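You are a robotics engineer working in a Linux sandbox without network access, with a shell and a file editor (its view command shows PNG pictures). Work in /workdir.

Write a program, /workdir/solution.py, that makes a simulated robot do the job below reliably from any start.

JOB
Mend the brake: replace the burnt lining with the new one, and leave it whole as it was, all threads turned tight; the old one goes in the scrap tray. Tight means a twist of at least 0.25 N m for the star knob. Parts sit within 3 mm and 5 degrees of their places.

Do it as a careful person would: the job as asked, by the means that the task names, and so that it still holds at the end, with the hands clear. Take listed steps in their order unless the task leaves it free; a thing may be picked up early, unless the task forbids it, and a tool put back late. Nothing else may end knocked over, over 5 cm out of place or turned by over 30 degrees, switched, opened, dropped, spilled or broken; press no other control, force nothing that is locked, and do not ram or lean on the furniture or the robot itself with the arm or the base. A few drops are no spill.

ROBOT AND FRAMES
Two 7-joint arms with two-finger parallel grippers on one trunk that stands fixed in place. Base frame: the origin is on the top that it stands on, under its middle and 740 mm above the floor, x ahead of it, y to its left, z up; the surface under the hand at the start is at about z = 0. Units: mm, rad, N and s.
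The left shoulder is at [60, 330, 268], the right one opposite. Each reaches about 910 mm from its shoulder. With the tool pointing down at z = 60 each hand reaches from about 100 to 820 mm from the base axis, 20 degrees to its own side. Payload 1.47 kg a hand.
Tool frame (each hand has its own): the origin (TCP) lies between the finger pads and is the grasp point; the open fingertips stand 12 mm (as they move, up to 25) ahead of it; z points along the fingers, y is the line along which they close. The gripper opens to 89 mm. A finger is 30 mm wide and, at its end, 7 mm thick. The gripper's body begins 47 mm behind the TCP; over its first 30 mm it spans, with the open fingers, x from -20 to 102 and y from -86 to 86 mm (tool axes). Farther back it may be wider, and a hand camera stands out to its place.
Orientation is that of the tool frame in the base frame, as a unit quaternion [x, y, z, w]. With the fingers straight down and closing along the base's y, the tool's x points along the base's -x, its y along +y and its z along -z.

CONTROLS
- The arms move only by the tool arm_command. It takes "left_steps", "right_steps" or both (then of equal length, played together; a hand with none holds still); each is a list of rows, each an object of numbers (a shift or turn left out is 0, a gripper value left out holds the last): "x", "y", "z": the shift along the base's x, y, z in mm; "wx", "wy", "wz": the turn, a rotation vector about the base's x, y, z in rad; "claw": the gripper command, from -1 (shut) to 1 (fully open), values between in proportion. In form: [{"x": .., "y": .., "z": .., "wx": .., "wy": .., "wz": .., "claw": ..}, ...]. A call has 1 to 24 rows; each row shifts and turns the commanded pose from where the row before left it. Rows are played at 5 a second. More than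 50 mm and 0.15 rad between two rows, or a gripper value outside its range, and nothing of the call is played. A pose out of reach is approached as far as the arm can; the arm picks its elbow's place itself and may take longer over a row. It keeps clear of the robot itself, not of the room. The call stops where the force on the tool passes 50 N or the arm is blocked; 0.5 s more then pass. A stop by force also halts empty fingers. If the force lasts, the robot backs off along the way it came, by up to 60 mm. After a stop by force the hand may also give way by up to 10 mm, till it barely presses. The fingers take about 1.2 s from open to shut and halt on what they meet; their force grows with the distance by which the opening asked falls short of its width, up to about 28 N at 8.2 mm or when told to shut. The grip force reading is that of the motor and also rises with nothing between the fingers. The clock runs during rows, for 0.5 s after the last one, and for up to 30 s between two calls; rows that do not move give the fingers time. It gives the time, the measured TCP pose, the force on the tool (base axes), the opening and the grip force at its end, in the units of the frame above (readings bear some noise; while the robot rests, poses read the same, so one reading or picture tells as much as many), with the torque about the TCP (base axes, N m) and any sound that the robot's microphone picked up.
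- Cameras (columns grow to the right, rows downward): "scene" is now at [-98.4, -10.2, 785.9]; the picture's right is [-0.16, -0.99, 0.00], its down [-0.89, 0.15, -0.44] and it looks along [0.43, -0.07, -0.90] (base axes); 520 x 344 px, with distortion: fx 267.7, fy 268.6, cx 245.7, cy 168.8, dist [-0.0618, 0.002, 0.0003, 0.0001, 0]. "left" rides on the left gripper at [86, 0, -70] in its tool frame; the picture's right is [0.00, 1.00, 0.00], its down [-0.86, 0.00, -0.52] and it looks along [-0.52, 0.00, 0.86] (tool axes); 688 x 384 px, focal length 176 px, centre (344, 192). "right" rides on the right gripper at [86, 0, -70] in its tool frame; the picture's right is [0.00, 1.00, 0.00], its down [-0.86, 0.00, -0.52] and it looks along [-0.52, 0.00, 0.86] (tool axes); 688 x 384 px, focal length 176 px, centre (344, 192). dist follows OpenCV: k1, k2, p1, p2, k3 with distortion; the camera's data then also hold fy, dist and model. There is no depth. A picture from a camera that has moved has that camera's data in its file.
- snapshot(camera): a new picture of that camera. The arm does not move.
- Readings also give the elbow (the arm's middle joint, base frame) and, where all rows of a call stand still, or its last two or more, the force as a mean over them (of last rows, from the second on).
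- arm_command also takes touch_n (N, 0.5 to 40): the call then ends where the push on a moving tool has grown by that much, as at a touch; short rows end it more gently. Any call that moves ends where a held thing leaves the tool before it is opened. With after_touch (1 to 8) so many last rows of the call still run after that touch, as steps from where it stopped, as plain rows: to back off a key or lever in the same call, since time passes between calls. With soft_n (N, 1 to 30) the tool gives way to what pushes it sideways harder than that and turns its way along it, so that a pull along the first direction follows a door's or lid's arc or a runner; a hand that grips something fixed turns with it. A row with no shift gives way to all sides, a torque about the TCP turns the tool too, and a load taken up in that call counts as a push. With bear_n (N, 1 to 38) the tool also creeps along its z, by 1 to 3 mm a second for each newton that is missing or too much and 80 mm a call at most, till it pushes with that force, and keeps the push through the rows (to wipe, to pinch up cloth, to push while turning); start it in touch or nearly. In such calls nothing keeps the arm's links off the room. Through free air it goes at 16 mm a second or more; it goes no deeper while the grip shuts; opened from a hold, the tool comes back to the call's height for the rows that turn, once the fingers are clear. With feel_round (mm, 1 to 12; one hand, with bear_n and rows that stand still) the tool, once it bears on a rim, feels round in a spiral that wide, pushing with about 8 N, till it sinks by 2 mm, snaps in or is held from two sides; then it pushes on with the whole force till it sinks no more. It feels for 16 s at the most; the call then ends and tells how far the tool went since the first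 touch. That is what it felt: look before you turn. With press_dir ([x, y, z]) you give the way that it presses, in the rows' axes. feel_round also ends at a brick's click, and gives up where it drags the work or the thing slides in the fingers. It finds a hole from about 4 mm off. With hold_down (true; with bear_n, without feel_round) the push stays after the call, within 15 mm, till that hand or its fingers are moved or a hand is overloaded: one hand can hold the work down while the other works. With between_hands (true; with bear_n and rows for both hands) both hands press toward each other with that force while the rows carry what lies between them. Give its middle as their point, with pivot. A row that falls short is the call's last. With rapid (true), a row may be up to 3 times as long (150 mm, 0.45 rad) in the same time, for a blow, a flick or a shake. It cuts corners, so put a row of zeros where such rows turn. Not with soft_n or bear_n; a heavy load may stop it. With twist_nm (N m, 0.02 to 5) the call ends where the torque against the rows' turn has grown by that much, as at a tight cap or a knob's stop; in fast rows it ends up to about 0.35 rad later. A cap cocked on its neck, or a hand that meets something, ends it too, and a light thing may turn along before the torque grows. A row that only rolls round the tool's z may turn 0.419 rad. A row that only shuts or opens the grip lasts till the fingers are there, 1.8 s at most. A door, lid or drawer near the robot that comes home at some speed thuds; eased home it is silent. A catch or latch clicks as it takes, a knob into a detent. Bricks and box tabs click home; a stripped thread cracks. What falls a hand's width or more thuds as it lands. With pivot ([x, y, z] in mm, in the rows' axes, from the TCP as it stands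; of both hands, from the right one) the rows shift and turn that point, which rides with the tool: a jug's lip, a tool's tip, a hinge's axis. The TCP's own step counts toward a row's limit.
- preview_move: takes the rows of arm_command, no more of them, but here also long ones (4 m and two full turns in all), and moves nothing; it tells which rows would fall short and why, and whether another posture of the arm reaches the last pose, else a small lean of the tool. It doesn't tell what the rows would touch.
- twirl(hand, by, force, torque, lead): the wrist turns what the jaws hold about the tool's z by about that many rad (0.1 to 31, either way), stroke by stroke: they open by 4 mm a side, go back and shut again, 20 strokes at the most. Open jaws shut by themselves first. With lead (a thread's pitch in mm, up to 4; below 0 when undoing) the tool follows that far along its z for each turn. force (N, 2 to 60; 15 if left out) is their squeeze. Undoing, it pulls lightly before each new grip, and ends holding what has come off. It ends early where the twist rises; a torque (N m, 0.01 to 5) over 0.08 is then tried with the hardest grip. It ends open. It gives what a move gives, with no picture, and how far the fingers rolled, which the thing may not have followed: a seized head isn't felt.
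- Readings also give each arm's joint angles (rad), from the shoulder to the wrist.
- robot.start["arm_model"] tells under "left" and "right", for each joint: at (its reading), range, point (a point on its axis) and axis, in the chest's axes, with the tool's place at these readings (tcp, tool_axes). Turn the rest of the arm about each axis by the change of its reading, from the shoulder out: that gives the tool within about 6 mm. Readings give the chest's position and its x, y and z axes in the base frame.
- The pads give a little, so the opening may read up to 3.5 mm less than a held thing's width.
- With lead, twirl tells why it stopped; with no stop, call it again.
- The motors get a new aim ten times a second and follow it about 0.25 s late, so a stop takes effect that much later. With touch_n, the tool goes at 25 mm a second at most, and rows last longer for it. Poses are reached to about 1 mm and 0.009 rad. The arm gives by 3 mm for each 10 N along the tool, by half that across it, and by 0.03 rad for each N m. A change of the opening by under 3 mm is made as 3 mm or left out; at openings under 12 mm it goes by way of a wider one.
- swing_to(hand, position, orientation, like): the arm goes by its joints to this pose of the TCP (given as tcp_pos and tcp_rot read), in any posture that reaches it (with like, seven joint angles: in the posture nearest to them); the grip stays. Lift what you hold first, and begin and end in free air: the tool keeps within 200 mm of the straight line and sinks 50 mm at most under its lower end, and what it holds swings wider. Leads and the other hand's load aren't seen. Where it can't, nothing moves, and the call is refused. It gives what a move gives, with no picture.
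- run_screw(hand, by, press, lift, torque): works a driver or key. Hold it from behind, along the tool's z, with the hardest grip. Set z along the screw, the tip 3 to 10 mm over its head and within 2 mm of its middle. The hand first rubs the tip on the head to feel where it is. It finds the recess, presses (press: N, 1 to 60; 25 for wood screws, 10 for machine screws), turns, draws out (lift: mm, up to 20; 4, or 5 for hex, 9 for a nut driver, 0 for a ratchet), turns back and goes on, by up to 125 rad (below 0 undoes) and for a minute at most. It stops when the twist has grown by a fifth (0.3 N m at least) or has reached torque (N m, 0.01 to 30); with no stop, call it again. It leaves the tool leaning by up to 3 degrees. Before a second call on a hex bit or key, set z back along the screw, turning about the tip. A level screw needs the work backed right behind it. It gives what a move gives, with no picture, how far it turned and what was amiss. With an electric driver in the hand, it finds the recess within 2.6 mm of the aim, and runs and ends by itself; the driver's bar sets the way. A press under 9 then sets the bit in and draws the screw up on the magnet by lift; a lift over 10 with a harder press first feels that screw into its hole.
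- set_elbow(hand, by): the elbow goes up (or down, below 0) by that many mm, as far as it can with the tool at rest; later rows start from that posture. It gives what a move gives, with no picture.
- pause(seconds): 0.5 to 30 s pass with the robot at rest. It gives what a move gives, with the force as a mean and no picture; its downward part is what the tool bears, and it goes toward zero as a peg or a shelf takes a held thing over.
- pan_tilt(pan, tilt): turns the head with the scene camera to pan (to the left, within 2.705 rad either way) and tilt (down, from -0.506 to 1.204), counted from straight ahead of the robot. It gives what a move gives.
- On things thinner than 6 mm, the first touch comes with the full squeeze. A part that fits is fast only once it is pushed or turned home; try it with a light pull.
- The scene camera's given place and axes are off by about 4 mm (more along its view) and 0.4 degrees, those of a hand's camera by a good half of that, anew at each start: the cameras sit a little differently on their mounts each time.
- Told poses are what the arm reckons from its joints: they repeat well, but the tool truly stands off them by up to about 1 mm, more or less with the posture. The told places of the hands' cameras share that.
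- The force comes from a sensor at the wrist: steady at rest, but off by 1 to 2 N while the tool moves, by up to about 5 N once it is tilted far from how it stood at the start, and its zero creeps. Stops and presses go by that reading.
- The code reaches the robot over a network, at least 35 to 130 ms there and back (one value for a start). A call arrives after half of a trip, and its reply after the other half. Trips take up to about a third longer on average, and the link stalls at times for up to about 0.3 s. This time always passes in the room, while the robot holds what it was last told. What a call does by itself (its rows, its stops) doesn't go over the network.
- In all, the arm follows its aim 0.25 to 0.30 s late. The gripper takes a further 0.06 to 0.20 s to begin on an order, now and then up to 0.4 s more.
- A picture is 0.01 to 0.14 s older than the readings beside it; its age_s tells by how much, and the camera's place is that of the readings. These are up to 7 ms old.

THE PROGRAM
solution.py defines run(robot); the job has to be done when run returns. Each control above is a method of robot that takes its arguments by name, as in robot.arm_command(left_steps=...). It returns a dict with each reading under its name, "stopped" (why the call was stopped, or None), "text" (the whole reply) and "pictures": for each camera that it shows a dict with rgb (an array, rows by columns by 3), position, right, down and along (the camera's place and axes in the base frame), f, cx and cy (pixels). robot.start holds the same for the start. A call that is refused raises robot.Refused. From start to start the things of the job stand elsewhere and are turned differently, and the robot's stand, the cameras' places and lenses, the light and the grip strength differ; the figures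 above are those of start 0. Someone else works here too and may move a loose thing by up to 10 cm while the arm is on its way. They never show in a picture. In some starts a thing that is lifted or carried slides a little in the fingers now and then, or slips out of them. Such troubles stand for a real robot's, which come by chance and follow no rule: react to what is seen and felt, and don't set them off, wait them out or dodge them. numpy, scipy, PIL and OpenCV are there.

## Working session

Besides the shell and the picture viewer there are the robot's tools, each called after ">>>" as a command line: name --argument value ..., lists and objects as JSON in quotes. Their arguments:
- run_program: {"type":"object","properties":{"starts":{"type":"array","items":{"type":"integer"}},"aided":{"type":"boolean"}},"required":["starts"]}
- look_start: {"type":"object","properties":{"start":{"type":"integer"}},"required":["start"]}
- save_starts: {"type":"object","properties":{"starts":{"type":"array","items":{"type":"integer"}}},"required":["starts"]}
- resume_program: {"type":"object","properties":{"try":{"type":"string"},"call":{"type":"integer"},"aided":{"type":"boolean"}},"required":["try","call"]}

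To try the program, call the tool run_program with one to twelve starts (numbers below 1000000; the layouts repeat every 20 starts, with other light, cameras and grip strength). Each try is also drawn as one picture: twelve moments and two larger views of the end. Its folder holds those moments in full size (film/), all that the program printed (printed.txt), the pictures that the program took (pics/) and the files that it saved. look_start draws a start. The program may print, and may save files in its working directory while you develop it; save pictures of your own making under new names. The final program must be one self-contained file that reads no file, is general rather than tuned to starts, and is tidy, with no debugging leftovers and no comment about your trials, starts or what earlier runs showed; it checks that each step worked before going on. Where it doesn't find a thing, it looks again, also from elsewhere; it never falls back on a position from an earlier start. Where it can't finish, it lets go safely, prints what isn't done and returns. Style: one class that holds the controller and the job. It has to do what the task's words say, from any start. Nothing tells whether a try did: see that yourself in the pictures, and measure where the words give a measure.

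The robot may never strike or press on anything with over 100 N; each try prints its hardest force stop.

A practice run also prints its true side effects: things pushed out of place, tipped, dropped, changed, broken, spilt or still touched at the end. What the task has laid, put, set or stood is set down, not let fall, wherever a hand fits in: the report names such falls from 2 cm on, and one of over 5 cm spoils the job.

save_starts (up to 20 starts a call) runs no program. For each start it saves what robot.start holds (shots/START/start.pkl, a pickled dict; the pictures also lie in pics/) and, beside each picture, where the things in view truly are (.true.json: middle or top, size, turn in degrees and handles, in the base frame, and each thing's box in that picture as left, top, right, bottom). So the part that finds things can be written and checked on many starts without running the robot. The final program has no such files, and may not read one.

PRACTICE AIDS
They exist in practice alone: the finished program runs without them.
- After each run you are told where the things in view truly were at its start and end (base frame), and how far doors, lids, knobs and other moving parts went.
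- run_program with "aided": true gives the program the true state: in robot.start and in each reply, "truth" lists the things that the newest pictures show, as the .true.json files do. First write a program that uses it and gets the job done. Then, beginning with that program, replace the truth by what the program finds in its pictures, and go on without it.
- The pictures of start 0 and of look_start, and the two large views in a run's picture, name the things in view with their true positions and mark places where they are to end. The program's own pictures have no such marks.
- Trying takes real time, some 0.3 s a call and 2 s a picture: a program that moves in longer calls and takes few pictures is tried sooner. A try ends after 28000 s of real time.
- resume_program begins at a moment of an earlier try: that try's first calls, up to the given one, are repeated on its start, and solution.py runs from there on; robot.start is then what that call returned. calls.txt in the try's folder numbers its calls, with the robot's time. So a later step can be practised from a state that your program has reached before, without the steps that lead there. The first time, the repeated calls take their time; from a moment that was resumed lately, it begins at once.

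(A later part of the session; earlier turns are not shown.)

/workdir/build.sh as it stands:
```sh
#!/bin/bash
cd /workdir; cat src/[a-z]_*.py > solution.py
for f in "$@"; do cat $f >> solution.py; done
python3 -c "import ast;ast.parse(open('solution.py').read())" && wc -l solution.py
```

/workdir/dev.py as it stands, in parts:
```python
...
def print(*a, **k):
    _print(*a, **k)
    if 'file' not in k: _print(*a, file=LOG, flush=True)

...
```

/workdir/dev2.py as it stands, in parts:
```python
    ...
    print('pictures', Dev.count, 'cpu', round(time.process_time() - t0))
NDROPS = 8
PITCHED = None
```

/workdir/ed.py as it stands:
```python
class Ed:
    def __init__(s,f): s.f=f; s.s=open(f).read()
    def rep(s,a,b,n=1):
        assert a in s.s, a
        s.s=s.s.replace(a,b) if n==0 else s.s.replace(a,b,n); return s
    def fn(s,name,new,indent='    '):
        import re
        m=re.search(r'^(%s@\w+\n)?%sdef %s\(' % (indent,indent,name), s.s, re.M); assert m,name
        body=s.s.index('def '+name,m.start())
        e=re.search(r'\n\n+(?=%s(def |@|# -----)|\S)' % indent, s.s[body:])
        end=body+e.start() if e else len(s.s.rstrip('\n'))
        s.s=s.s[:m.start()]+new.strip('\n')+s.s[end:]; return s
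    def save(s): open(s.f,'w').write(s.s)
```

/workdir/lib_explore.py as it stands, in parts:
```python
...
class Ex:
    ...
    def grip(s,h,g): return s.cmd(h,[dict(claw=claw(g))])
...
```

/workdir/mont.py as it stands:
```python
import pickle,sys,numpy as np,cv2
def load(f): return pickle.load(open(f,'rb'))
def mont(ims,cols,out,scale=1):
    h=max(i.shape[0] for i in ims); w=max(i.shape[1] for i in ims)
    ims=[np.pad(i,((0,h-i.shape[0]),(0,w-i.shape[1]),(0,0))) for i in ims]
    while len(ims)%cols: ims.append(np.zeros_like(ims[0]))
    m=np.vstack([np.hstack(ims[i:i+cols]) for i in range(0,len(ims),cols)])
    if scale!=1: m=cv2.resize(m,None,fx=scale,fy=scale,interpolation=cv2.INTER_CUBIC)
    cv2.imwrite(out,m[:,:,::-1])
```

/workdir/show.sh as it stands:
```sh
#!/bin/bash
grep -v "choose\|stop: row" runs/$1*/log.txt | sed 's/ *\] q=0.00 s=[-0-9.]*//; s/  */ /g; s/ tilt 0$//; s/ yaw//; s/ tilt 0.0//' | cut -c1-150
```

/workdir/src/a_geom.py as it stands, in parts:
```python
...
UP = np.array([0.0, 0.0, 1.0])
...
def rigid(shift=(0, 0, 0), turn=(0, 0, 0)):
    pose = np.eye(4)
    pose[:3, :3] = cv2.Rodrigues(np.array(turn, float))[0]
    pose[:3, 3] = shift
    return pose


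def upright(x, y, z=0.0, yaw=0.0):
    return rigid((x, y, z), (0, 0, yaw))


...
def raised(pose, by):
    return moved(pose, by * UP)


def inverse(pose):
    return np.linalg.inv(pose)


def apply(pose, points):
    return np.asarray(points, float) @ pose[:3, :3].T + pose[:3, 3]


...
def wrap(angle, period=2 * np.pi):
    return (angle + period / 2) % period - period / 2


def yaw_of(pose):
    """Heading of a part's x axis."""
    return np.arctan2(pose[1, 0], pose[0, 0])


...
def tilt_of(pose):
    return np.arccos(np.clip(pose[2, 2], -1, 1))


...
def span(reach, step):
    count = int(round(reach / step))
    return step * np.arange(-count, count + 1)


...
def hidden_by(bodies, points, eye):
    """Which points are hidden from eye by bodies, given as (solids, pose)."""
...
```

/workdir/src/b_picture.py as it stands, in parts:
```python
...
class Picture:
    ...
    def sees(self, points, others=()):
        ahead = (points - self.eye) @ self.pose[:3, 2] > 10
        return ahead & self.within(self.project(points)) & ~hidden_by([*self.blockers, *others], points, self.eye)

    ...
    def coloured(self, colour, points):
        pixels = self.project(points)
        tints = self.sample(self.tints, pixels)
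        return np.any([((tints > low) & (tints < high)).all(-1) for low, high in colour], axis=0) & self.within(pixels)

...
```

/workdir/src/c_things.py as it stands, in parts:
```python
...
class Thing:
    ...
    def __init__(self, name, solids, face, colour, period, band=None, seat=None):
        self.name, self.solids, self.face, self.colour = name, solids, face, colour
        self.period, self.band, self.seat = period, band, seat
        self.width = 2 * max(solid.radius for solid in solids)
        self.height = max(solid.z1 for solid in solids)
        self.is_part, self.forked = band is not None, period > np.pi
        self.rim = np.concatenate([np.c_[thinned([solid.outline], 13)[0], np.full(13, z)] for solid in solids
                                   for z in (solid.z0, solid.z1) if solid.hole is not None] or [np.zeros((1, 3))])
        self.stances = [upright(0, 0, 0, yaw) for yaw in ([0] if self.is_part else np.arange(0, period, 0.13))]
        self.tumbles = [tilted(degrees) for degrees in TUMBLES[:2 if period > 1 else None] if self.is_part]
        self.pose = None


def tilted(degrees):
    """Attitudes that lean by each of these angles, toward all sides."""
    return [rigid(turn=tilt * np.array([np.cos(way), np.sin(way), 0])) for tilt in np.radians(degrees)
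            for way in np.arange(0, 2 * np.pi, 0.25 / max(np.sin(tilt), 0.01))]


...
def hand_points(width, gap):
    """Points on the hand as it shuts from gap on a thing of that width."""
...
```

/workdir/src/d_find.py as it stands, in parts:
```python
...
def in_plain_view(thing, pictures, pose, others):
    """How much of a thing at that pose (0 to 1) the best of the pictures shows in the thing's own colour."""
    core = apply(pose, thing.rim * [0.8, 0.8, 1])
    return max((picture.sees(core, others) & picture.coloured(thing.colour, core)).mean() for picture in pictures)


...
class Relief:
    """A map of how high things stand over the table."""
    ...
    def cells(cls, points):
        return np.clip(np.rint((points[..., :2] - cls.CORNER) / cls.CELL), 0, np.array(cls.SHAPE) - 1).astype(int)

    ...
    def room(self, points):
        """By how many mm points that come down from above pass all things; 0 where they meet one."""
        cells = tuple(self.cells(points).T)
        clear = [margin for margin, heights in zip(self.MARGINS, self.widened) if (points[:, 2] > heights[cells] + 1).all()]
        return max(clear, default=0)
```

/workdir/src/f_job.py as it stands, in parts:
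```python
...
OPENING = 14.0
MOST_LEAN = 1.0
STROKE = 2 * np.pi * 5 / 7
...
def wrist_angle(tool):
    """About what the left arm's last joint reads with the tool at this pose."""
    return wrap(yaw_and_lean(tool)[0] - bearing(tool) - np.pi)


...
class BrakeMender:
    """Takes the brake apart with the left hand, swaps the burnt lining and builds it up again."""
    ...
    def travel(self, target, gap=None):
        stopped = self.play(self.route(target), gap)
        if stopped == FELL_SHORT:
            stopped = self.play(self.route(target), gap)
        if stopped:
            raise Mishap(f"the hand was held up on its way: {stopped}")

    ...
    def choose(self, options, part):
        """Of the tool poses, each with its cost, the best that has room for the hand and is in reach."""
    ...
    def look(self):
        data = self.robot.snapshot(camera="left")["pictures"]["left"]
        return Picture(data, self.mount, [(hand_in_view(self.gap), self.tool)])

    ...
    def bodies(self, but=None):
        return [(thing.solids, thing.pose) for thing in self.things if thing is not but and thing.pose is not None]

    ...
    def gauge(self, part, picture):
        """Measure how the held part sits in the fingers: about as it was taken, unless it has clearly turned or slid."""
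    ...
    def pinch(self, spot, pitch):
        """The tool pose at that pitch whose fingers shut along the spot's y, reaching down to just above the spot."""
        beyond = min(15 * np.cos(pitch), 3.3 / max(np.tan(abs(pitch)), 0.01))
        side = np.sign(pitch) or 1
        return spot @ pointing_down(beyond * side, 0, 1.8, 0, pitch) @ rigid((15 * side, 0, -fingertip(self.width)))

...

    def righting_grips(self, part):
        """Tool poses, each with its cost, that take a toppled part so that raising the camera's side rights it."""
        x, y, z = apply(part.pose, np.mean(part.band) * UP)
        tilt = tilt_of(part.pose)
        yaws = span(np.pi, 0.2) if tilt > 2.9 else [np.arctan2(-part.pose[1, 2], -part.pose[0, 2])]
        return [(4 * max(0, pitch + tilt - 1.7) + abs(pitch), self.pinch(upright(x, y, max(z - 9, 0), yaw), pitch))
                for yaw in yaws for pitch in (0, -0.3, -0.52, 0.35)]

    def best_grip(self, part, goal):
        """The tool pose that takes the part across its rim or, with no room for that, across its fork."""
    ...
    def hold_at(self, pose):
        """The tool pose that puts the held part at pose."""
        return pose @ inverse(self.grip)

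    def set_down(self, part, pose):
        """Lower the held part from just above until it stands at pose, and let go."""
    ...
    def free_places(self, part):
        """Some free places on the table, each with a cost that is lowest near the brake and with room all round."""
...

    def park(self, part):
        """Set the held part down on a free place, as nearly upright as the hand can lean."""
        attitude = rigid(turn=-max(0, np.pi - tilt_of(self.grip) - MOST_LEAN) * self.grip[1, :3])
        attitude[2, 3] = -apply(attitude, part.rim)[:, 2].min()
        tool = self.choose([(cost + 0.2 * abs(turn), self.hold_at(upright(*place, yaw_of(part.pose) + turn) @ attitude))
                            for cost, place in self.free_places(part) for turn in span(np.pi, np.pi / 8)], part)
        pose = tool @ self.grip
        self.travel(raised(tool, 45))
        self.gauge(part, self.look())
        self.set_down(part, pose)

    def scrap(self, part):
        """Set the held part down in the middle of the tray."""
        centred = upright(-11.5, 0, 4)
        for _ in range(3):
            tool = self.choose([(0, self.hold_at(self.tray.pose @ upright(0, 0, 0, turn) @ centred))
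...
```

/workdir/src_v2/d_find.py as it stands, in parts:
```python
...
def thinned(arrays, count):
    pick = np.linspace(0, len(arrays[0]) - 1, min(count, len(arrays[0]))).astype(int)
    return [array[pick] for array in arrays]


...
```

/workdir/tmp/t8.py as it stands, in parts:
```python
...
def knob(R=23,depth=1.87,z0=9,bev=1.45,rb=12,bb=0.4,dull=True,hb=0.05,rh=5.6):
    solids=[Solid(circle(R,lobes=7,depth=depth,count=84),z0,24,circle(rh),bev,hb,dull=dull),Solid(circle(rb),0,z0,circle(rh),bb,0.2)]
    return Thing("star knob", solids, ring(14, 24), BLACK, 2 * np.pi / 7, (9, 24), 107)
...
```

View /workdir/tmp/u1.png

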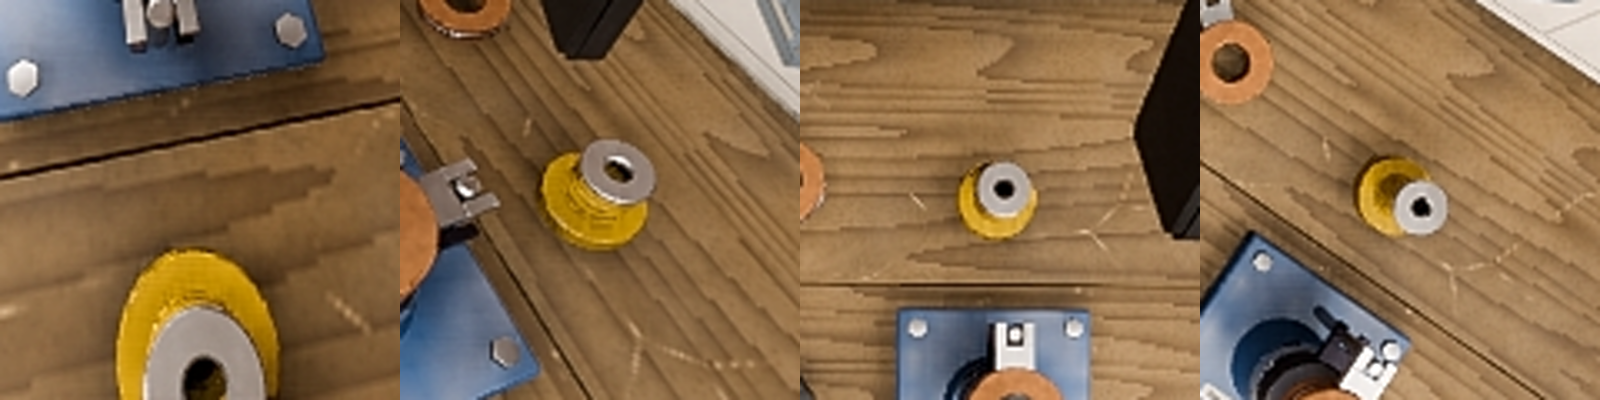

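```bash
cd /workdir; cat > tmp/e1.py <<'E'
import sys; sys.path.insert(0,'/workdir')
from ed import Ed
Ed('src/d_find.py').fn('in_plain_view','''def in_plain_view(thing, pictures, pose, others):
    """How much of the thing's main body (0 to 1) at that pose the best of the pictures shows in its own colour."""
    core = apply(pose, thing.rim[:26] * [0.8, 0.8, 1])
    shares = []
    for picture in pictures:
        own = hidden_by([([solid for solid in thing.solids[1:] if solid.weight], pose)], core, picture.eye)
        shown = picture.sees(core, others) & picture.coloured(thing.colour, core)
        shares.append((shown & ~own).sum() / max((~own).sum(), 8))
    return max(shares)
''','').save()
E
python3 tmp/e1.py; sed -i 's/^C=\[/C=[("032_start46",(39,40),S,None),("032_start46",(41,42),S,None),("032_start46",(41,42),S,(388,-2)),/; s#f./workdir/runs/031{r\[3:\]}/clutter.npy.#f"/workdir/runs/032{r[3:]}/clutter.npy"#' tmp/t6.py; python3 tmp/t6.py
```

```text
2_start46 (39, 40) spring None true [([388.0, -2.0, 16.0], 0)] 1s
   [388  -1  16] t0 q0.77; [394 129  27] t0 q0.44; [257  -5  91] t0 q0.24
2_start46 (41, 42) spring None true [([388.0, -2.0, 16.0], 0)] 1s
   [388  -2  16] t0 q0.85; [416 161  27] t0 q0.43; [394 131  27] t0 q0.37
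2_start46 (41, 42) spring (388, -2) true [([388.0, -2.0, 16.0], 0)] 0s
   [388  -2  16] t0 q0.85
1_start47 (28, 29) star k None true [([320.0, 189.0, 23.0], 90)] 13s
   [321 191  14] t43 q0.50; [ 476 -168   19] t52 q0.37; [281  89  38] t107 q0.33; [325 195  12] t0 q0.33
1_start47 (30, 31, 32) star k None true [([320.0, 189.0, 23.0], 90)] 27s
   [326 195  17] t31 q0.49; [270  59  36] t87 q0.49; [352  95  27] t0 q0.47; [324 195  12] t0 q0.40
1_start47 (35, 36) star k (325, 195) true [([320.0, 189.0, 23.0], 90)] 2s
   [320 188  22] t90 q0.89; [323 195  15] t26 q0.37; [318 186  17] t166 q0.37; [325 194  12] t0 q0.34
1_start47 (33, 34) star k (261, 72) true [([320.0, 189.0, 23.0], 90)] 2s
   [266  70  35] t90 q0.43; [258  71  24] t111 q0.39; [286  83  31] t50 q0.34; [282  93  31] t164 q0.31
1_start49 (28, 29) star k None true [([370.0, -39.0, 23.0], 90)] 16s
   [369 -39  22] t89 q0.85; [378 -43  22] t91 q0.66; [277  60  42] t106 q0.46; [256 113  25] t109 q0.36
1_start49 (32, 33, 34) star k None true [([370.0, -39.0, 23.0], 90)] 30s
   [266 122  60] t107 q0.39; [376 -42  17] t168 q0.38; [377 -42  12] t0 q0.38; [214  15  50] t34 q0.37
1_start49 (35, 36) star k (259, 93) true [([370.0, -39.0, 23.0], 90)] 2s
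   [262 120  34] t107 q0.40; [265  60  35] t86 q0.32; [263  65  32] t51 q0.31; [283  61  34] t148 q0.26
0_start41 (21, 22) star k None true [([122.0, 7.0, 12.0], 180)] 16s
   [122   6  12] t180 q0.94; [128   7  19] t78 q0.45; [127   7  25] t130 q0.41; [131   8  12] t0 q0.34
0_start41 (28, 29) star k (122, 7) true [([122.0, 7.0, 12.0], 180)] 3s
   [123   6  12] t180 q0.91; [123   3  22] t70 q0.42; [122   7  13] t12 q0.41; [121   5  12] t0 q0.41
0_start41 (32, 33) star k (290, 80) true [([122.0, 7.0, 12.0], 180)] 2s
   [292  95  33] t68 q0.34; [292  92  37] t109 q0.32; [288  85  32] t53 q0.32; [267  81  23] t151 q0.26
0_start47 (21, 22) star k None true [([351.0, 322.0, 12.0], 180)] 15s
   [353 322  12] t180 q0.88; [384  63  20] t91 q0.54; [353 310  12] t0 q0.48; [382  38  21] t88 q0.42
0_start47 (23, 24) star k (126, 308) true [([351.0, 322.0, 12.0], 180)] 0s
   [150 280  12] t0 q0.00
0_start46 (21, 22) star k None true [([473.0, 113.0, 16.0], 37)] 16s
   [332  13  20] t91 q0.56; [496  25  17] t36 q0.46; [224 -42  41] t110 q0.44; [330 -13  21] t90 q0.42
0_start46 (25, 26, 27) star k None true [([473.0, 113.0, 16.0], 37)] 29s
   [472 114  17] t38 q0.86; [471 111  12] t0 q0.63; [468 110  23] t145 q0.62; [332 -41  20] t92 q0.47
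0_start46 (28, 29) star k (471, 110) true [([473.0, 113.0, 16.0], 37)] 3s
   [472 114  16] t36 q0.80; [469 111  20] t151 q0.59; [472 112  20] t68 q0.45; [470 112  12] t0 q0.43
0_start46 (30, 31) star k (343, 0) true [([473.0, 113.0, 16.0], 37)] 2s
   [333 -31  32] t93 q0.38; [308 -19  89] t51 q0.31; [322  23  58] t111 q0.30; [308  -2  83] t167 q0.26
0_start46 (46, 47) star k (343, 17) true [([473.0, 113.0, 16.0], 37)] 2s
   [332  40  33] t91 q0.37; [309   3  83] t168 q0.29; [331  32  23] t52 q0.29; [304   2  74] t133 q0.29
0_start49 (35, 36) star k (387, 136) true [([386.0, 136.0, 13.0], 7)] 3s
   [387 136  15] t0 q0.62; [388 138  22] t168 q0.53; [387 139  19] t42 q0.45; [388 141  22] t68 q0.30
0_start49 (42, 43) spring None true [([285.0, 312.0, 20.0], 109)] 8s
   [279 311  23] t123 q0.67; [280 311  27] t56 q0.54; [268 278  34] t54 q0.51; [277 318  22] t151 q0.49
0_start49 (44, 45) spring (288, 305) true [([285.0, 312.0, 20.0], 109)] 2s
   [284 313  20] t113 q0.74; [267 326  28] t70 q0.65; [283 324  16] t0 q0.41; [293 312  27] t39 q0.39
```

```bash
cd /workdir; for s in 41 47 49; do echo == $s; grep -v "stop: row\|sighting" runs/032_start$s/log.txt | sed 's/ *\] q=0.00 s=[-0-9.]*//; s/  */ /g; s/ tilt 0$//; s/ yaw//; s/ tilt 0.0//' | cut -c1-150 | awk '/DROP/{f=1} f' | head -32; done
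```

```text
== 41
DROP star knob [278.3 40.9 178. ] [([224.0, 20.0, 17.0], 168)]
 242.8 TAKE_STOCK star knob
 250.7 confirm spring plate [21, 22] q=0.72 s=-0.1 [190.3 50. 0. ] -1.7 | err [-0.7 -0. 0. ] -0.0
 250.7 confirm star knob [21, 22] q=0.06 s=-0.0 [310.1 51.5 109.5] -5.4 | err [ 86.1 31.5 104.5] 10.9 tilt 168
 250.7 SEARCH star knob
 273.5 confirm star knob [23, 24] q=0.81 s=-0.0 [226.8 17. 28.9] 111.3 tilt 167.4 | err [ 2.8 -3. 23.9] 24.7 tilt 168
 found [226.78 16.97 28.86] 167
 273.5 TAKE star knob
 273.5 choose star knob [220.21 21.49 33.71] -23 lean 30 wrist -2.45 j [ 0.6 -0.4 0.4]
 281.7 confirm star knob [25] q=0.60 s=-0.0 [226.2 16.9 29.3] 111.2 tilt 167.6 | err [ 2.2 -3.1 24.3] 24.6 tilt 168
 289.0 PARK star knob
Trying again: there is no room for the hand at the star knob.
 289.0 TAKE_STOCK star knob
 298.5 confirm spring plate [26, 27] q=0.80 s=-0.3 [191.1 50.3 0. ] -1.7 | err [0.1 0.3 0. ] 0.0
 298.5 PARK star knob
Trying again: there is no room for the hand at the star knob.
 298.5 UNWIND
 304.6 TAKE_STOCK star knob
 312.5 confirm new lining [29] q=0.89 s=0.0 [290.1 201. -0. ] 150.3 | err [ 1. -0.4 -0. ] -0.7
 312.5 confirm spring plate [28] q=0.81 s=-0.3 [190.4 50.5 0. ] -1.9 tilt 0.1 | err [-0.6 0.5 0. ] 0.0
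 312.5 PARK star knob
Trying again: there is no room for the hand at the star knob.
 312.5 UNWIND
 319.1 TAKE_STOCK star knob
 327.0 confirm new lining [31] q=0.88 s=0.1 [289.9 200.9 -0. ] 149.7 | err [ 0.8 -0.5 -0. ] -1.3
 327.0 confirm spring plate [30] q=0.86 s=-0.3 [190.4 50.1 0. ] -2.1 tilt 0.1 | err [-0.6 0.1 0. ] -0.0
 327.0 PARK star knob
Trying again: there is no room for the hand at the star knob.
 327.0 UNWIND
 333.6 TAKE_STOCK star knob
 341.5 confirm new lining [33] q=0.87 s=0.0 [290.5 201. -0. ] 150.7 | err [ 1.4 -0.4 -0. ] -0.3
 341.5 confirm spring plate [32] q=0.81 s=-0.1 [190. 50.2 0. ] -1.9 tilt 0.1 | err [-1. 0.2 0. ] -0.0
== 47
DROP star knob [293. 40.8 178.3] [([316.0, 320.0, 18.0], 165)]
 253.6 TAKE_STOCK star knob
 260.7 confirm spring plate [21, 22] q=0.78 s=0.0 [194.6 49.5 0. ] -1.5 | err [ 0.6 -0.5 0. ] 0.0
 260.7 confirm star knob [21, 22] q=0.06 s=-0.0 [310.9 48.5 112.5] 8.0 | err [ -5.1 -271.5 107. ] 16.5 tilt 165
 260.7 SEARCH star knob
 283.3 confirm star knob [23, 24] q=0.84 s=-0.1 [319.8 320.4 28.7] 119.6 tilt 166.8 | err [ 3.8 0.4 23.2] 25.3 tilt 165
 found [319.8 320.36 28.75] 167
 283.3 TAKE star knob
 283.3 choose star knob [320.17 321.48 33.64] -149 lean 30 wrist 0.57 j [-0.2 -0.7 0.2]
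 289.4 confirm star knob [25] q=0.75 s=-0.1 [320.1 320.8 30. ] 118.7 tilt 165.4 | err [ 4.1 0.8 24.5] 24.4 tilt 165
 296.8 PARK star knob
 296.8 choose star knob [305.81 180.7 30.07] -154 lean 58 wrist 0.99 j [-0.2 0. 0. ]
 302.6 gauge star knob [26] q=0.70 s=0.0 [310.7 181.2 72.6] 118.5 tilt 107.3 | err [-10.3 -6.8 15.6] -13.2 tilt 108
 307.1 down star knob [ [310. 181.5 28.8] 118.6 tilt 107.2 | err [-11. -6.5 15.3] -13.1 tilt 108 F [0.4, -0.1, 0.6] T [-0.01, -0.02, -0.02]
 309.4 confirm star knob [27] q=0.41 s=-0.0 [306.6 177.5 29. ] 124.5 tilt 103.4 | err [-7.4 -6.5 17.5] 15.4 tilt 90
Trying again: the star knob is not where it was put.
 309.4 TAKE_STOCK star knob
 317.2 confirm new lining [28, 29] q=0.80 s=0.2 [274.3 299.2 -0. ] -32.8 | err [ 0.9 -1. -0. ] 0.2
 317.2 confirm star knob [28, 29] q=0.48 s=0.0 [304. 177.7 27.1] 117.0 tilt 103.4 | err [-10. -6.3 15.6] 7.8 tilt 90
 317.2 TAKE star knob
 317.2 choose star knob [321.32 186.52 43.31] -153 lean 17 wrist 0.97 j [ 1. -0.7 -0.5]
 323.9 confirm star knob [30] q=0.93 s=0.1 [304.5 177.2 23.4] 121.9 tilt 89.8 | err [-9.5 -6.8 11.9] 12.8 tilt 90
 331.3 PARK star knob
Trying again: there is no room for the hand at the star knob.
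 331.3 TAKE_STOCK star knob
 338.0 confirm new lining [31] q=0.91 s=0.1 [274.4 299.7 -0. ] -33.5 | err [ 1.1 -0.6 -0. ] -0.5
 338.0 PARK star knob
Trying again: there is no room for the hand at the star knob.
 338.0 UNWIND
 342.9 TAKE_STOCK star knob
 350.7 confirm spring plate [33] q=0.88 s=-0.3 [194.5 49.4 0. ] -1.7 | err [ 0.5 -0.6 0. ] -0.0
 350.7 PARK star knob
== 49
DROP star knob [307.4 81.1 178.4] [([362.0, -11.0, 12.0], 180)]
 241.9 TAKE_STOCK star knob
 249.4 confirm spring plate [21, 22] q=0.88 s=-0.3 [199.9 11.2 0. ] -3.5 | err [-1.1 0.2 0. ] -0.0
 249.4 confirm star knob [21, 22] q=0.09 s=0.0 [309.4 101.4 109.5] 15.4 | err [-52.6 112.4 109.5] -16.3 tilt 180
 249.4 SEARCH star knob
 272.6 confirm star knob [23, 24] q=0.85 s=-0.3 [361.6 -10.7 24. ] 5.8 tilt 180.0 | err [-0.4 0.3 24. ] 25.5 tilt 180
 found [361.61 -10.7 24.01] 180
 272.6 TAKE star knob
 272.6 choose star knob [360.83 -15.23 29.95] 80 lean 30 wrist -0.89 j [ 0.3 -0.1 0.5]
 279.1 confirm star knob [25] q=0.89 s=-0.1 [361.7 -10. 24. ] 6.1 tilt 180.0 | err [-0.3 1. 24. ] -25.6 tilt 180
 287.3 PARK star knob
 287.3 choose star knob [354.74 -29.25 27.84] 157 lean 57 wrist 0.48 j [0.6 0.6 0.5]
 295.1 gauge star knob [26] q=0.75 s=-0.2 [360.9 -30.2 68.1] 67.3 tilt 93.3 | err [-11.1 5.8 11.1] -1.6 tilt 93
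 299.8 down star knob [ [361. -32.3 22.4] 67.1 tilt 93.0 | err [-11. 5.7 10.9] -1.8 tilt 93 F [0.7, -0.4, 0.5] T [0.02, 0.06, 0.02]
 302.1 confirm star knob [27] q=0.15 s=-0.0 [363.9 -38.2 22.8] 66.2 tilt 90.2 | err [-15.1 -17.2 11.8] -13.7 tilt 90
Trying again: the star knob is not where it was put.
 302.1 TAKE_STOCK star knob
 310.5 confirm star knob [28, 29] q=0.31 s=-0.0 [361.7 -25.1 23.5] 62.8 tilt 92.2 | err [-17.3 -4.1 12.5] -17.1 tilt 90
 310.5 SEARCH star knob
 331.8 confirm star knob [30, 31] q=0.93 s=-0.0 [367.4 -15.4 22.1] 64.5 tilt 88.9 | err [-11.6 5.6 11.1] -15.4 tilt 90
 331.8 TAKE star knob
Trying again: there is no room for the hand at the star knob.
 331.8 TAKE_STOCK star knob
 339.8 confirm star knob [32, 33] q=0.91 s=0.1 [367.3 -15.6 22. ] 65.4 tilt 89.1 | err [-11.7 5.4 11. ] -14.5 tilt 90
 339.8 TAKE star knob
Trying again: there is no room for the hand at the star knob.
 339.8 TAKE_STOCK star knob
 346.0 confirm spring plate [34, 35] q=0.83 s=-0.3 [199.9 11.3 0. ] -3.3 | err [-1.1 0.3 0. ] -0.0
 346.0 confirm star knob [34, 35] q=0.92 s=0.1 [367.4 -15.7 22.1] 64.3 tilt 88.5 | err [-11.6 5.3 11.1] -15.5 tilt 90
 346.0 TAKE star knob
Trying again: there is no room for the hand at the star knob.
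 346.0 TAKE_STOCK star knob
```

```bash
cd /workdir; cat > tmp/u2.py <<'E'
import sys,glob
sys.path.insert(0,'/workdir')
from vislib import *
exec(open('/workdir/src/f_job.py').read())
class R: start=dict(left_tcp_pos=[0,0,0],left_tcp_rot=[0,1,0,0])
def mender(run,i):
    d=load(f'/workdir/runs/{run}/p{i:03d}.pkl'); m=BrakeMender(R)
    m.stack[0].name='burnt lining'
    for t in m.things: t.pose=d['poses'][t.name]
    m.clutter=np.load(f'/workdir/runs/{run}/clutter.npy'); m.grip=d['grip']; m.width=m.knob.width; m.reaches=lambda t:True
    return m,d
for run,i in ('032_start41',26),('032_start47',31):
    m,d=mender(run,i); part=m.knob
    print(run,'grip tilt',tilt_of(m.grip),m.grip[:3,3],'tool z in part',m.grip[2,:3],'tool y in part',m.grip[1,:3])
    for lean in 1.0,0.9,0.8,0.7:
        attitude = rigid(turn=-max(0, np.pi - tilt_of(m.grip) - lean) * m.grip[1, :3])
        attitude[2, 3] = -apply(attitude, part.rim)[:, 2].min()
        tool=m.hold_at(attitude); P=hand_points(m.width,m.width+14); z=apply(tool,P)[:,2]
        print(lean,np.degrees(tilt_of(attitude)),np.degrees(np.pi-tilt_of(tool)),z.min(),P[z.argmin()])
m,d=mender('032_start49',34); part=m.knob
rel=Relief(m.clutter,m.bodies(part)); P=hand_points(m.width,m.width+14)
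for c,tool in m.righting_grips(part):
    W=apply(tool,P); h=rel.widened[0][tuple(rel.cells(W).T)]; bad=W[:,2]<=h+1
    print(round(c,2),tool[:3,3],wrist_angle(tool),rel.room(W),P[bad][:3].round(),W[bad][:3].round(),h[bad][:3])
E
python3 tmp/u2.py
```

```text
032_start41 grip tilt 0.7166859176692175 [-3.64 -2.14  8.56] tool z in part [-0.52  0.4   0.75] tool y in part [0.7  0.7  0.11]
1.0 81.07878869002249 57.87996153870445 -1.1088080864230534 [-15.   -37.75  23.85]
0.9 86.7492013507548 52.19911787289446 -0.46414642165152387 [-15.   -37.75  23.85]
0.8 92.41377528434309 46.52645840165973 0.7401001368272837 [-15.   -37.75  23.85]
0.7 98.07123516598944 40.86569182824599 2.6945826491863123 [-15.   -37.75  23.85]
032_start47 grip tilt 1.8719505193571018 [-12.33  -0.94  25.23] tool z in part [-0.04 -0.95 -0.3 ] tool y in part [-0.99  0.07 -0.09]
1.0 15.391643052128831 57.366287538299076 -1.9140904196762314 [-15.    37.75  23.85]
0.9 21.09939196586981 51.66889232475839 -0.6080715751370391 [-15.    37.75  23.85]
0.8 26.80673097740798 45.9770242609707 0.6714382860718899 [-15.    37.75  23.85]
0.7 32.513534273100575 40.29322147668645 1.9116547243670858 [-15.    37.75  23.85]
0 [382.47 -22.16  38.92] 0.4239967163025904 0 [[ 86.   0. -50.]
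 [ 86.   8. -50.]
 [ 86.  16. -50.]] [[461. -56.  89.]
 [458. -63.  89.]
 [455. -71.  89.]] [270. 270. 270.]
0.3 [385.58 -23.49  42.28] 0.42109799225304645 0 [[ 68.   0. -50.]
 [ 68.   8. -50.]
 [ 77.   0. -50.]] [[459. -55.  70.]
 [456. -62.  70.]
 [467. -58.  67.]] [270. 270. 270.]
0.52 [386.69 -23.97  43.22] 0.420070530164633 0 [[ 68.   0. -50.]
 [ 68.   8. -50.]
 [ 68.  16. -50.]] [[464. -57.  53.]
 [461. -64.  53.]
 [457. -72.  53.]] [270. 270. 270.]
1.17 [379.59 -20.92  42.61] 0.42670790048802143 0 [[103.  -8. -50.]
 [103. -16. -50.]
 [105.  -8. -60.]] [[456. -45. 125.]
 [459. -38. 125.]
 [454. -44. 135.]] [270. 270. 270.]
```

```bash
cd /workdir; cat > tmp/e2.py <<'E'
import sys; sys.path.insert(0,'/workdir')
from ed import Ed
Ed('src/d_find.py').rep('core = apply(pose, thing.rim[:26] * [0.8, 0.8, 1])','core = apply(pose, rim_points(thing.solids[:1]) * [0.8, 0.8, 1])').save()
Ed('src/c_things.py').rep('''        self.rim = np.concatenate([np.c_[thinned([solid.outline], 13)[0], np.full(13, z)] for solid in solids
                                   for z in (solid.z0, solid.z1) if solid.hole is not None] or [np.zeros((1, 3))])
''','''        self.rim = rim_points([solid for solid in solids if solid.hole is not None])
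''').rep('''def tilted(degrees):''','''def rim_points(solids):
    """Some points on the upper and lower rims of the solids; the origin if there are none."""
    return np.concatenate([np.c_[thinned([solid.outline], 13)[0], np.full(13, z)]
                           for solid in solids for z in (solid.z0, solid.z1)] or [np.zeros((1, 3))])


def tilted(degrees):''').save()
e=Ed('src/f_job.py').rep('MOST_LEAN = 1.0','LEANS = (-0.52, 1.0), (-0.35, 0.8)')
e.fn('righting_grips','''    def righting_grips(self, part):
        """Tool poses, each with its cost, that take a toppled part so that leaning the hand rights it."""
        x, y, z = apply(part.pose, np.mean(part.band) * UP)
        tilt, way = tilt_of(part.pose), np.arctan2(part.pose[1, 2], part.pose[0, 2])
        sides = [(yaw, 1) for yaw in span(np.pi, 0.2)] if tilt > 2.9 else [(way + np.pi, 1), (way, -1)]
        return [(4 * max(0, tilt + sense * pitch - abs(LEANS[0][sense > 0]) - 0.7) + abs(pitch),
                 self.pinch(upright(x, y, max(z - 9, 0), yaw), pitch))
                for yaw, sense in sides for pitch in (0, -0.3, -0.52, 0.35, 0.52, 0.8)]
''')
e.fn('park','''    def park(self, part):
        """Set the held part down on a free place, as nearly upright as the hand can lean."""
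        pitch = wrap(np.arctan2(self.grip[0, 2], -self.grip[2, 2]) - 0.7) + 0.7
        hand, options = hand_points(self.width, self.width + OPENING), []
        for tilt in {pitch - np.clip(pitch, *leans) for leans in LEANS}:
            attitude = rigid(turn=-tilt * self.grip[1, :3])
            attitude[2, 3] = -min(apply(attitude, part.rim)[:, 2].min(), apply(self.hold_at(attitude), hand)[:, 2].min() - 1.2)
            options += [(cost + 0.2 * abs(turn) + 8 * abs(tilt), self.hold_at(upright(*place, yaw_of(part.pose) + turn) @ attitude))
                        for cost, place in self.free_places(part) for turn in span(np.pi, np.pi / 8)]
        tool = self.choose(options, part)
        pose = tool @ self.grip
        self.travel(raised(tool, 45))
        self.gauge(part, self.look())
        self.set_down(part, pose)
''').save()
E
python3 tmp/e2.py; cat >> tmp/u2.py <<'E'
print()
for run,i in ('032_start41',26),('032_start47',31):
    m,d=mender(run,i); part=m.knob; part.pose=d['tool']@m.grip
    m.travel=lambda t:None; m.gauge=lambda *a:None; m.look=lambda:None; m.set_down=lambda p,pose:print(pose[:3,3],np.degrees(tilt_of(pose)),np.degrees(np.pi-tilt_of(m.choice)))
    m.park(part)
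m,d=mender('032_start49',34); part=m.knob
tool=m.best_grip(part,None); m.grip=inverse(tool)@part.pose; print(tool[:3,3],np.degrees(np.pi-tilt_of(tool)))
m.travel=lambda t:None; m.gauge=lambda *a:None; m.look=lambda:None; m.set_down=lambda p,pose:print(pose[:3,3],np.degrees(tilt_of(pose)),np.degrees(np.pi-tilt_of(m.choice)))
m.park(part)
E
python3 tmp/u2.py | tail -5
```

```text
[306.   -82.    22.72] 81.45303722454885 57.504984493923345
[360.   182.     6.03] 15.325556694473944 57.43227737001155
[378.24 -20.34  43.22] 29.793805346802834
[310.   -32.    14.02] 61.63789466807437 57.29577951308227
```

```bash
cd /workdir; sed -i 's/^NDROPS = 8/NDROPS = 6/' dev2.py; ./build.sh dev.py dev2.py
```

```text
1589 solution.py
```

>>> run_program --starts '[41,47,49,46]' --aided true

```text
start 41: the program ran to its end; ended at 854 s after 480 calls; force stops 0; side effects: none; picture: runs/033_start41/film.png
truly, at the start (base frame, mm): lining middle [279.0, 207.0, 6.0], turned 61.0 degrees; brake disc middle [310.0, 50.0, 58.0], turned -90.0 degrees; lining middle [322.0, 50.0, 69.0], turned -90.0 degrees; spring plate middle [310.0, 50.0, 91.0], turned -90.0 degrees; star knob middle [310.0, 50.0, 119.0], turned -90.0 degrees; burnt lining middle [322.0, 50.0, 46.0], turned -90.0 degrees; scrap top [454.0, -218.0, 4.0], turned -73.0 degrees; brake leaflet middle [642.0, 112.0, 133.0], turned -104.0 degrees; scrap tray middle [454.0, -218.0, 13.0], turned -73.0 degrees
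truly, at the end (base frame, mm): lining middle [279.0, 207.0, 6.0], turned 61.0 degrees; brake disc middle [310.0, 50.0, 58.0], turned -90.0 degrees; lining middle [322.0, 51.0, 70.0], turned -91.0 degrees; spring plate middle [446.0, 84.0, 16.0], turned 59.0 degrees; star knob middle [309.0, -83.0, 12.0], turned -98.0 degrees; burnt lining middle [322.0, 50.0, 46.0], turned -90.0 degrees; scrap top [454.0, -218.0, 4.0], turned -73.0 degrees; brake leaflet middle [642.0, 112.0, 133.0], turned -104.0 degrees; scrap tray middle [454.0, -218.0, 13.0], turned -73.0 degrees
DROP star knob [277.8  40.5 178.2] [([133.0, -133.0, 12.0], 180)]
  found [ 133.88 -133.74   23.99] 180
Trying again: the star knob is not where it was put.
Trying again: the star knob is not where it was.
Trying again: the fingers missed the star knob.
  righted [417.69 -27.95   0.  ] [([417.0, -27.0, 12.0], 0)]
DROP spring plate [276.9  50.7 178. ] [([193.0, 49.0, 16.0], 0)]
  found [193.86  47.81   2.43] 0
DROP star knob [316.2  68.9 178. ] [([192.0, -113.0, 12.0], 180)]
  found [ 192.33 -113.89   23.99] 180
Trying again: the star knob is not where it was.
  righted [314.34 -89.8   -0.  ] [([314.0, -90.0, 12.0], 0)]
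DROP spring plate [333.7  24.5 178. ] [([195.0, 33.0, 16.0], 0)]
  found [195.45  32.72   0.02] 0
DROP star knob [322.9  58.9 178.2] [([443.0, -31.0, 12.0], 180)]
  found [444.16 -31.81  24.01] 180
Trying again: the star knob is not where it was.
  righted [309.97 -83.5    0.  ] [([309.0, -83.0, 12.0], 0)]
DROP spring plate [302.1  34.2 178.5] [([136.0, 71.0, 20.0], 109)]
  found [151.2   69.75  26.22] 109
Trying again: the spring plate is not where it was put.
  righted [446.12  83.39   1.45] [([446.0, 84.0, 16.0], 0)]
pictures 103 cpu 154

start 47: the program ran to its end; ended at 748 s after 426 calls; force stops 0; side effects: none; picture: runs/033_start47/film.png
truly, at the start (base frame, mm): lining middle [283.0, 294.0, 6.0], turned -123.0 degrees; brake disc middle [310.0, 50.0, 58.0], turned -90.0 degrees; lining middle [322.0, 50.0, 69.0], turned -90.0 degrees; spring plate middle [310.0, 50.0, 91.0], turned -90.0 degrees; star knob middle [310.0, 50.0, 119.0], turned -90.0 degrees; burnt lining middle [322.0, 50.0, 46.0], turned -90.0 degrees; scrap top [301.0, -167.0, 4.0], turned -109.0 degrees; scrap tray middle [301.0, -167.0, 13.0], turned -109.0 degrees; brake leaflet middle [560.0, 54.0, 133.0], turned -98.0 degrees
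truly, at the end (base frame, mm): lining middle [283.0, 294.0, 6.0], turned -123.0 degrees; brake disc middle [310.0, 50.0, 58.0], turned -90.0 degrees; lining middle [321.0, 50.0, 70.0], turned -90.0 degrees; spring plate middle [222.0, 48.0, 16.0], turned -93.0 degrees; star knob middle [307.0, 185.0, 12.0], turned -39.0 degrees; burnt lining middle [322.0, 50.0, 46.0], turned -90.0 degrees; scrap top [301.0, -167.0, 4.0], turned -109.0 degrees; scrap tray middle [301.0, -167.0, 13.0], turned -109.0 degrees; brake leaflet middle [560.0, 54.0, 133.0], turned -98.0 degrees
DROP star knob [293.3  40.3 177.8] [([256.0, 494.0, 12.0], 180)]
  found [256.35 493.53  24.01] 180
Trying again: the star knob is not where it was.
  righted [309.76 181.4    0.  ] [([310.0, 182.0, 12.0], 0)]
DROP spring plate [308.5  46.8 178.5] [([191.0, 49.0, 16.0], 0)]
  found [192.02  48.2    0.  ] 0
DROP star knob [321.9  56.6 178.4] [([268.0, 135.0, 12.0], 180)]
  found [268.82 133.94  24.4 ] 179
Trying again: the star knob is not where it was put.
  righted [311.12 176.95   0.  ] [([311.0, 178.0, 12.0], 0)]
DROP spring plate [297.   37.8 177.9] [([192.0, 48.0, 16.0], 0)]
  found [192.79  47.71   0.01] 0
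DROP star knob [298.3  47.5 178.6] [([367.0, 136.0, 12.0], 180)]
  found [367.74 135.31  24.  ] 180
  righted [307.91 184.16   0.  ] [([307.0, 185.0, 12.0], 0)]
DROP spring plate [317.5  41.3 178. ] [([222.0, 48.0, 16.0], 0)]
  found [222.94  47.59   0.02] 0
pictures 86 cpu 118

start 49: the program ran to its end; ended at 604 s after 346 calls; force stops 0; side effects: none; picture: runs/033_start49/film.png
truly, at the start (base frame, mm): lining middle [307.0, 268.0, 6.0], turned 83.0 degrees; brake disc middle [310.0, 100.0, 58.0], turned -90.0 degrees; lining middle [322.0, 100.0, 69.0], turned -90.0 degrees; spring plate middle [310.0, 100.0, 91.0], turned -90.0 degrees; star knob middle [310.0, 100.0, 119.0], turned -90.0 degrees; burnt lining middle [322.0, 100.0, 46.0], turned -90.0 degrees; scrap top [226.0, -163.0, 4.0], turned -123.0 degrees; brake leaflet middle [556.0, 127.0, 133.0], turned -92.0 degrees; scrap tray middle [226.0, -163.0, 13.0], turned -123.0 degrees
truly, at the end (base frame, mm): lining middle [307.0, 268.0, 6.0], turned 83.0 degrees; brake disc middle [310.0, 100.0, 58.0], turned -90.0 degrees; lining middle [321.0, 100.0, 70.0], turned -89.0 degrees; spring plate middle [205.0, 9.0, 16.0], turned -94.0 degrees; star knob middle [431.0, 106.0, 12.0], turned -57.0 degrees; burnt lining middle [321.0, 100.0, 46.0], turned -90.0 degrees; scrap top [226.0, -163.0, 4.0], turned -123.0 degrees; brake leaflet middle [556.0, 127.0, 133.0], turned -92.0 degrees; scrap tray middle [226.0, -163.0, 13.0], turned -123.0 degrees
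DROP star knob [307.2  80.5 178.4] [([253.0, -70.0, 12.0], 180)]
  found [252.87 -69.79  24.73] 177
Trying again: the star knob is not where it was put.
  righted [309.87 -32.31   0.01] [([310.0, -33.0, 12.0], 0)]
DROP spring plate [316.  119.9 178. ] [([205.0, 9.0, 16.0], 0)]
  found [204.57  10.13   0.02] 0
DROP star knob [315.4 112.6 178.6] [([386.0, 69.0, 13.0], 7)]
  found [384.76  69.32   1.17] 5
DROP spring plate [204.7  10.  161.3] [([205.0, 9.0, 16.0], 0)]
  found [205.05  10.26   0.01] 0
DROP star knob [310.2  87.  178.4] [([431.0, 106.0, 12.0], 180)]
  found [431.39 106.81  24.01] 180
Trying again: there is no room for the hand at the star knob.
Trying again: there is no room for the hand at the star knob.
Trying again: there is no room for the hand at the star knob.
Trying again: there is no room for the hand at the star knob.
Trying again: there is no room for the hand at the star knob.
Trying again: there is no room for the hand at the star knob.
Trying again: there is no room for the hand at the star knob.
Trying again: there is no room for the hand at the star knob.
Traceback (most recent call last):
  File "solution.py", line 1579, in run
    d.bring(part, d.park, d.is_parked)
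    ~~~~~~~^^^^^^^^^^^^^^^^^^^^^^^^^^^
  File "solution.py", line 1410, in bring
    raise Hopeless(f"the {part.name} could not be put in its place")
<run_path>.Hopeless: the star knob could not be put in its place

pictures 77 cpu 137

start 46: the program ran to its end; ended at 768 s after 445 calls; force stops 0; side effects: none; picture: runs/033_start46/film.png
truly, at the start (base frame, mm): lining middle [406.0, 141.0, 6.0], turned -40.0 degrees; brake disc middle [260.0, 0.0, 58.0], turned -90.0 degrees; lining middle [272.0, 0.0, 69.0], turned -90.0 degrees; spring plate middle [260.0, 0.0, 91.0], turned -90.0 degrees; star knob middle [260.0, 0.0, 119.0], turned -90.0 degrees; burnt lining middle [272.0, 0.0, 46.0], turned -90.0 degrees; scrap top [227.0, -278.0, 4.0], turned -80.0 degrees; scrap tray middle [227.0, -278.0, 13.0], turned -80.0 degrees; brake leaflet middle [616.0, -17.0, 133.0], turned -89.0 degrees
truly, at the end (base frame, mm): lining middle [406.0, 141.0, 6.0], turned -40.0 degrees; brake disc middle [260.0, 0.0, 58.0], turned -90.0 degrees; lining middle [272.0, 1.0, 70.0], turned -91.0 degrees; spring plate middle [256.0, -164.0, 16.0], turned 42.0 degrees; star knob middle [259.0, 129.0, 12.0], turned 41.0 degrees; burnt lining middle [272.0, 0.0, 46.0], turned -90.0 degrees; scrap top [228.0, -284.0, 4.0], turned -83.0 degrees; brake leaflet middle [616.0, -17.0, 133.0], turned -89.0 degrees
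DROP star knob [233.4  -8.9 177.6] [([142.0, 267.0, 12.0], 0)]
  found [142.05 266.06  -0.01] 0
DROP spring plate [241.   10.2 178.7] [([238.0, -131.0, 16.0], 0)]
  found [ 237.27 -130.44    0.02] 0
DROP star knob [239.6   5.3 178.3] [([273.0, 240.0, 12.0], 180)]
  found [272.7  239.96  24.  ] 180
Trying again: the star knob is not where it was.
  righted [258.56 129.88   0.  ] [([258.0, 129.0, 12.0], 0)]
DROP spring plate [259.6  -8.  178.3] [([348.0, -159.0, 20.0], 109)]
  found [ 464.23 -214.3    25.31] 110
Trying again: the spring plate is not where it was put.
  righted [ 252.47 -133.      0.01] [([253.0, -133.0, 16.0], 0)]
DROP star knob [257.4 -13.1 178.3] [([260.0, 91.0, 12.0], 180)]
  found [259.77  91.45  23.98] 180
Trying again: the star knob is not where it was put.
  righted [259.53 129.35   0.  ] [([259.0, 129.0, 12.0], 0)]
DROP spring plate [263.8 -34.3 178.3] [([256.0, -164.0, 16.0], 180)]
  ~~~~~~~~~~~~~~~^^^^^^
  File "solution.py", line 1529, in method
    return getattr(BrakeMender, name)(self, *a, **k)
           ~~~~~~~~~~~~~~~~~~~~~~~~~~^^^^^^^^^^^^^^^
  File "solution.py", line 1055, in take_stock
    self.search(thing, pictures)
    ~~~~~~~~~~~^^^^^^^^^^^^^^^^^
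  File "solution.py", line 1529, in method
    return getattr(BrakeMender, name)(self, *a, **k)
           ~~~~~~~~~~~~~~~~~~~~~~~~~~^^^^^^^^^^^^^^^
  File "solution.py", line 1035, in search
    raise Hopeless(f"the {thing.name} is nowhere to be seen")
<run_path>.Hopeless: the spring plate is nowhere to be seen

pictures 99 cpu 130
```

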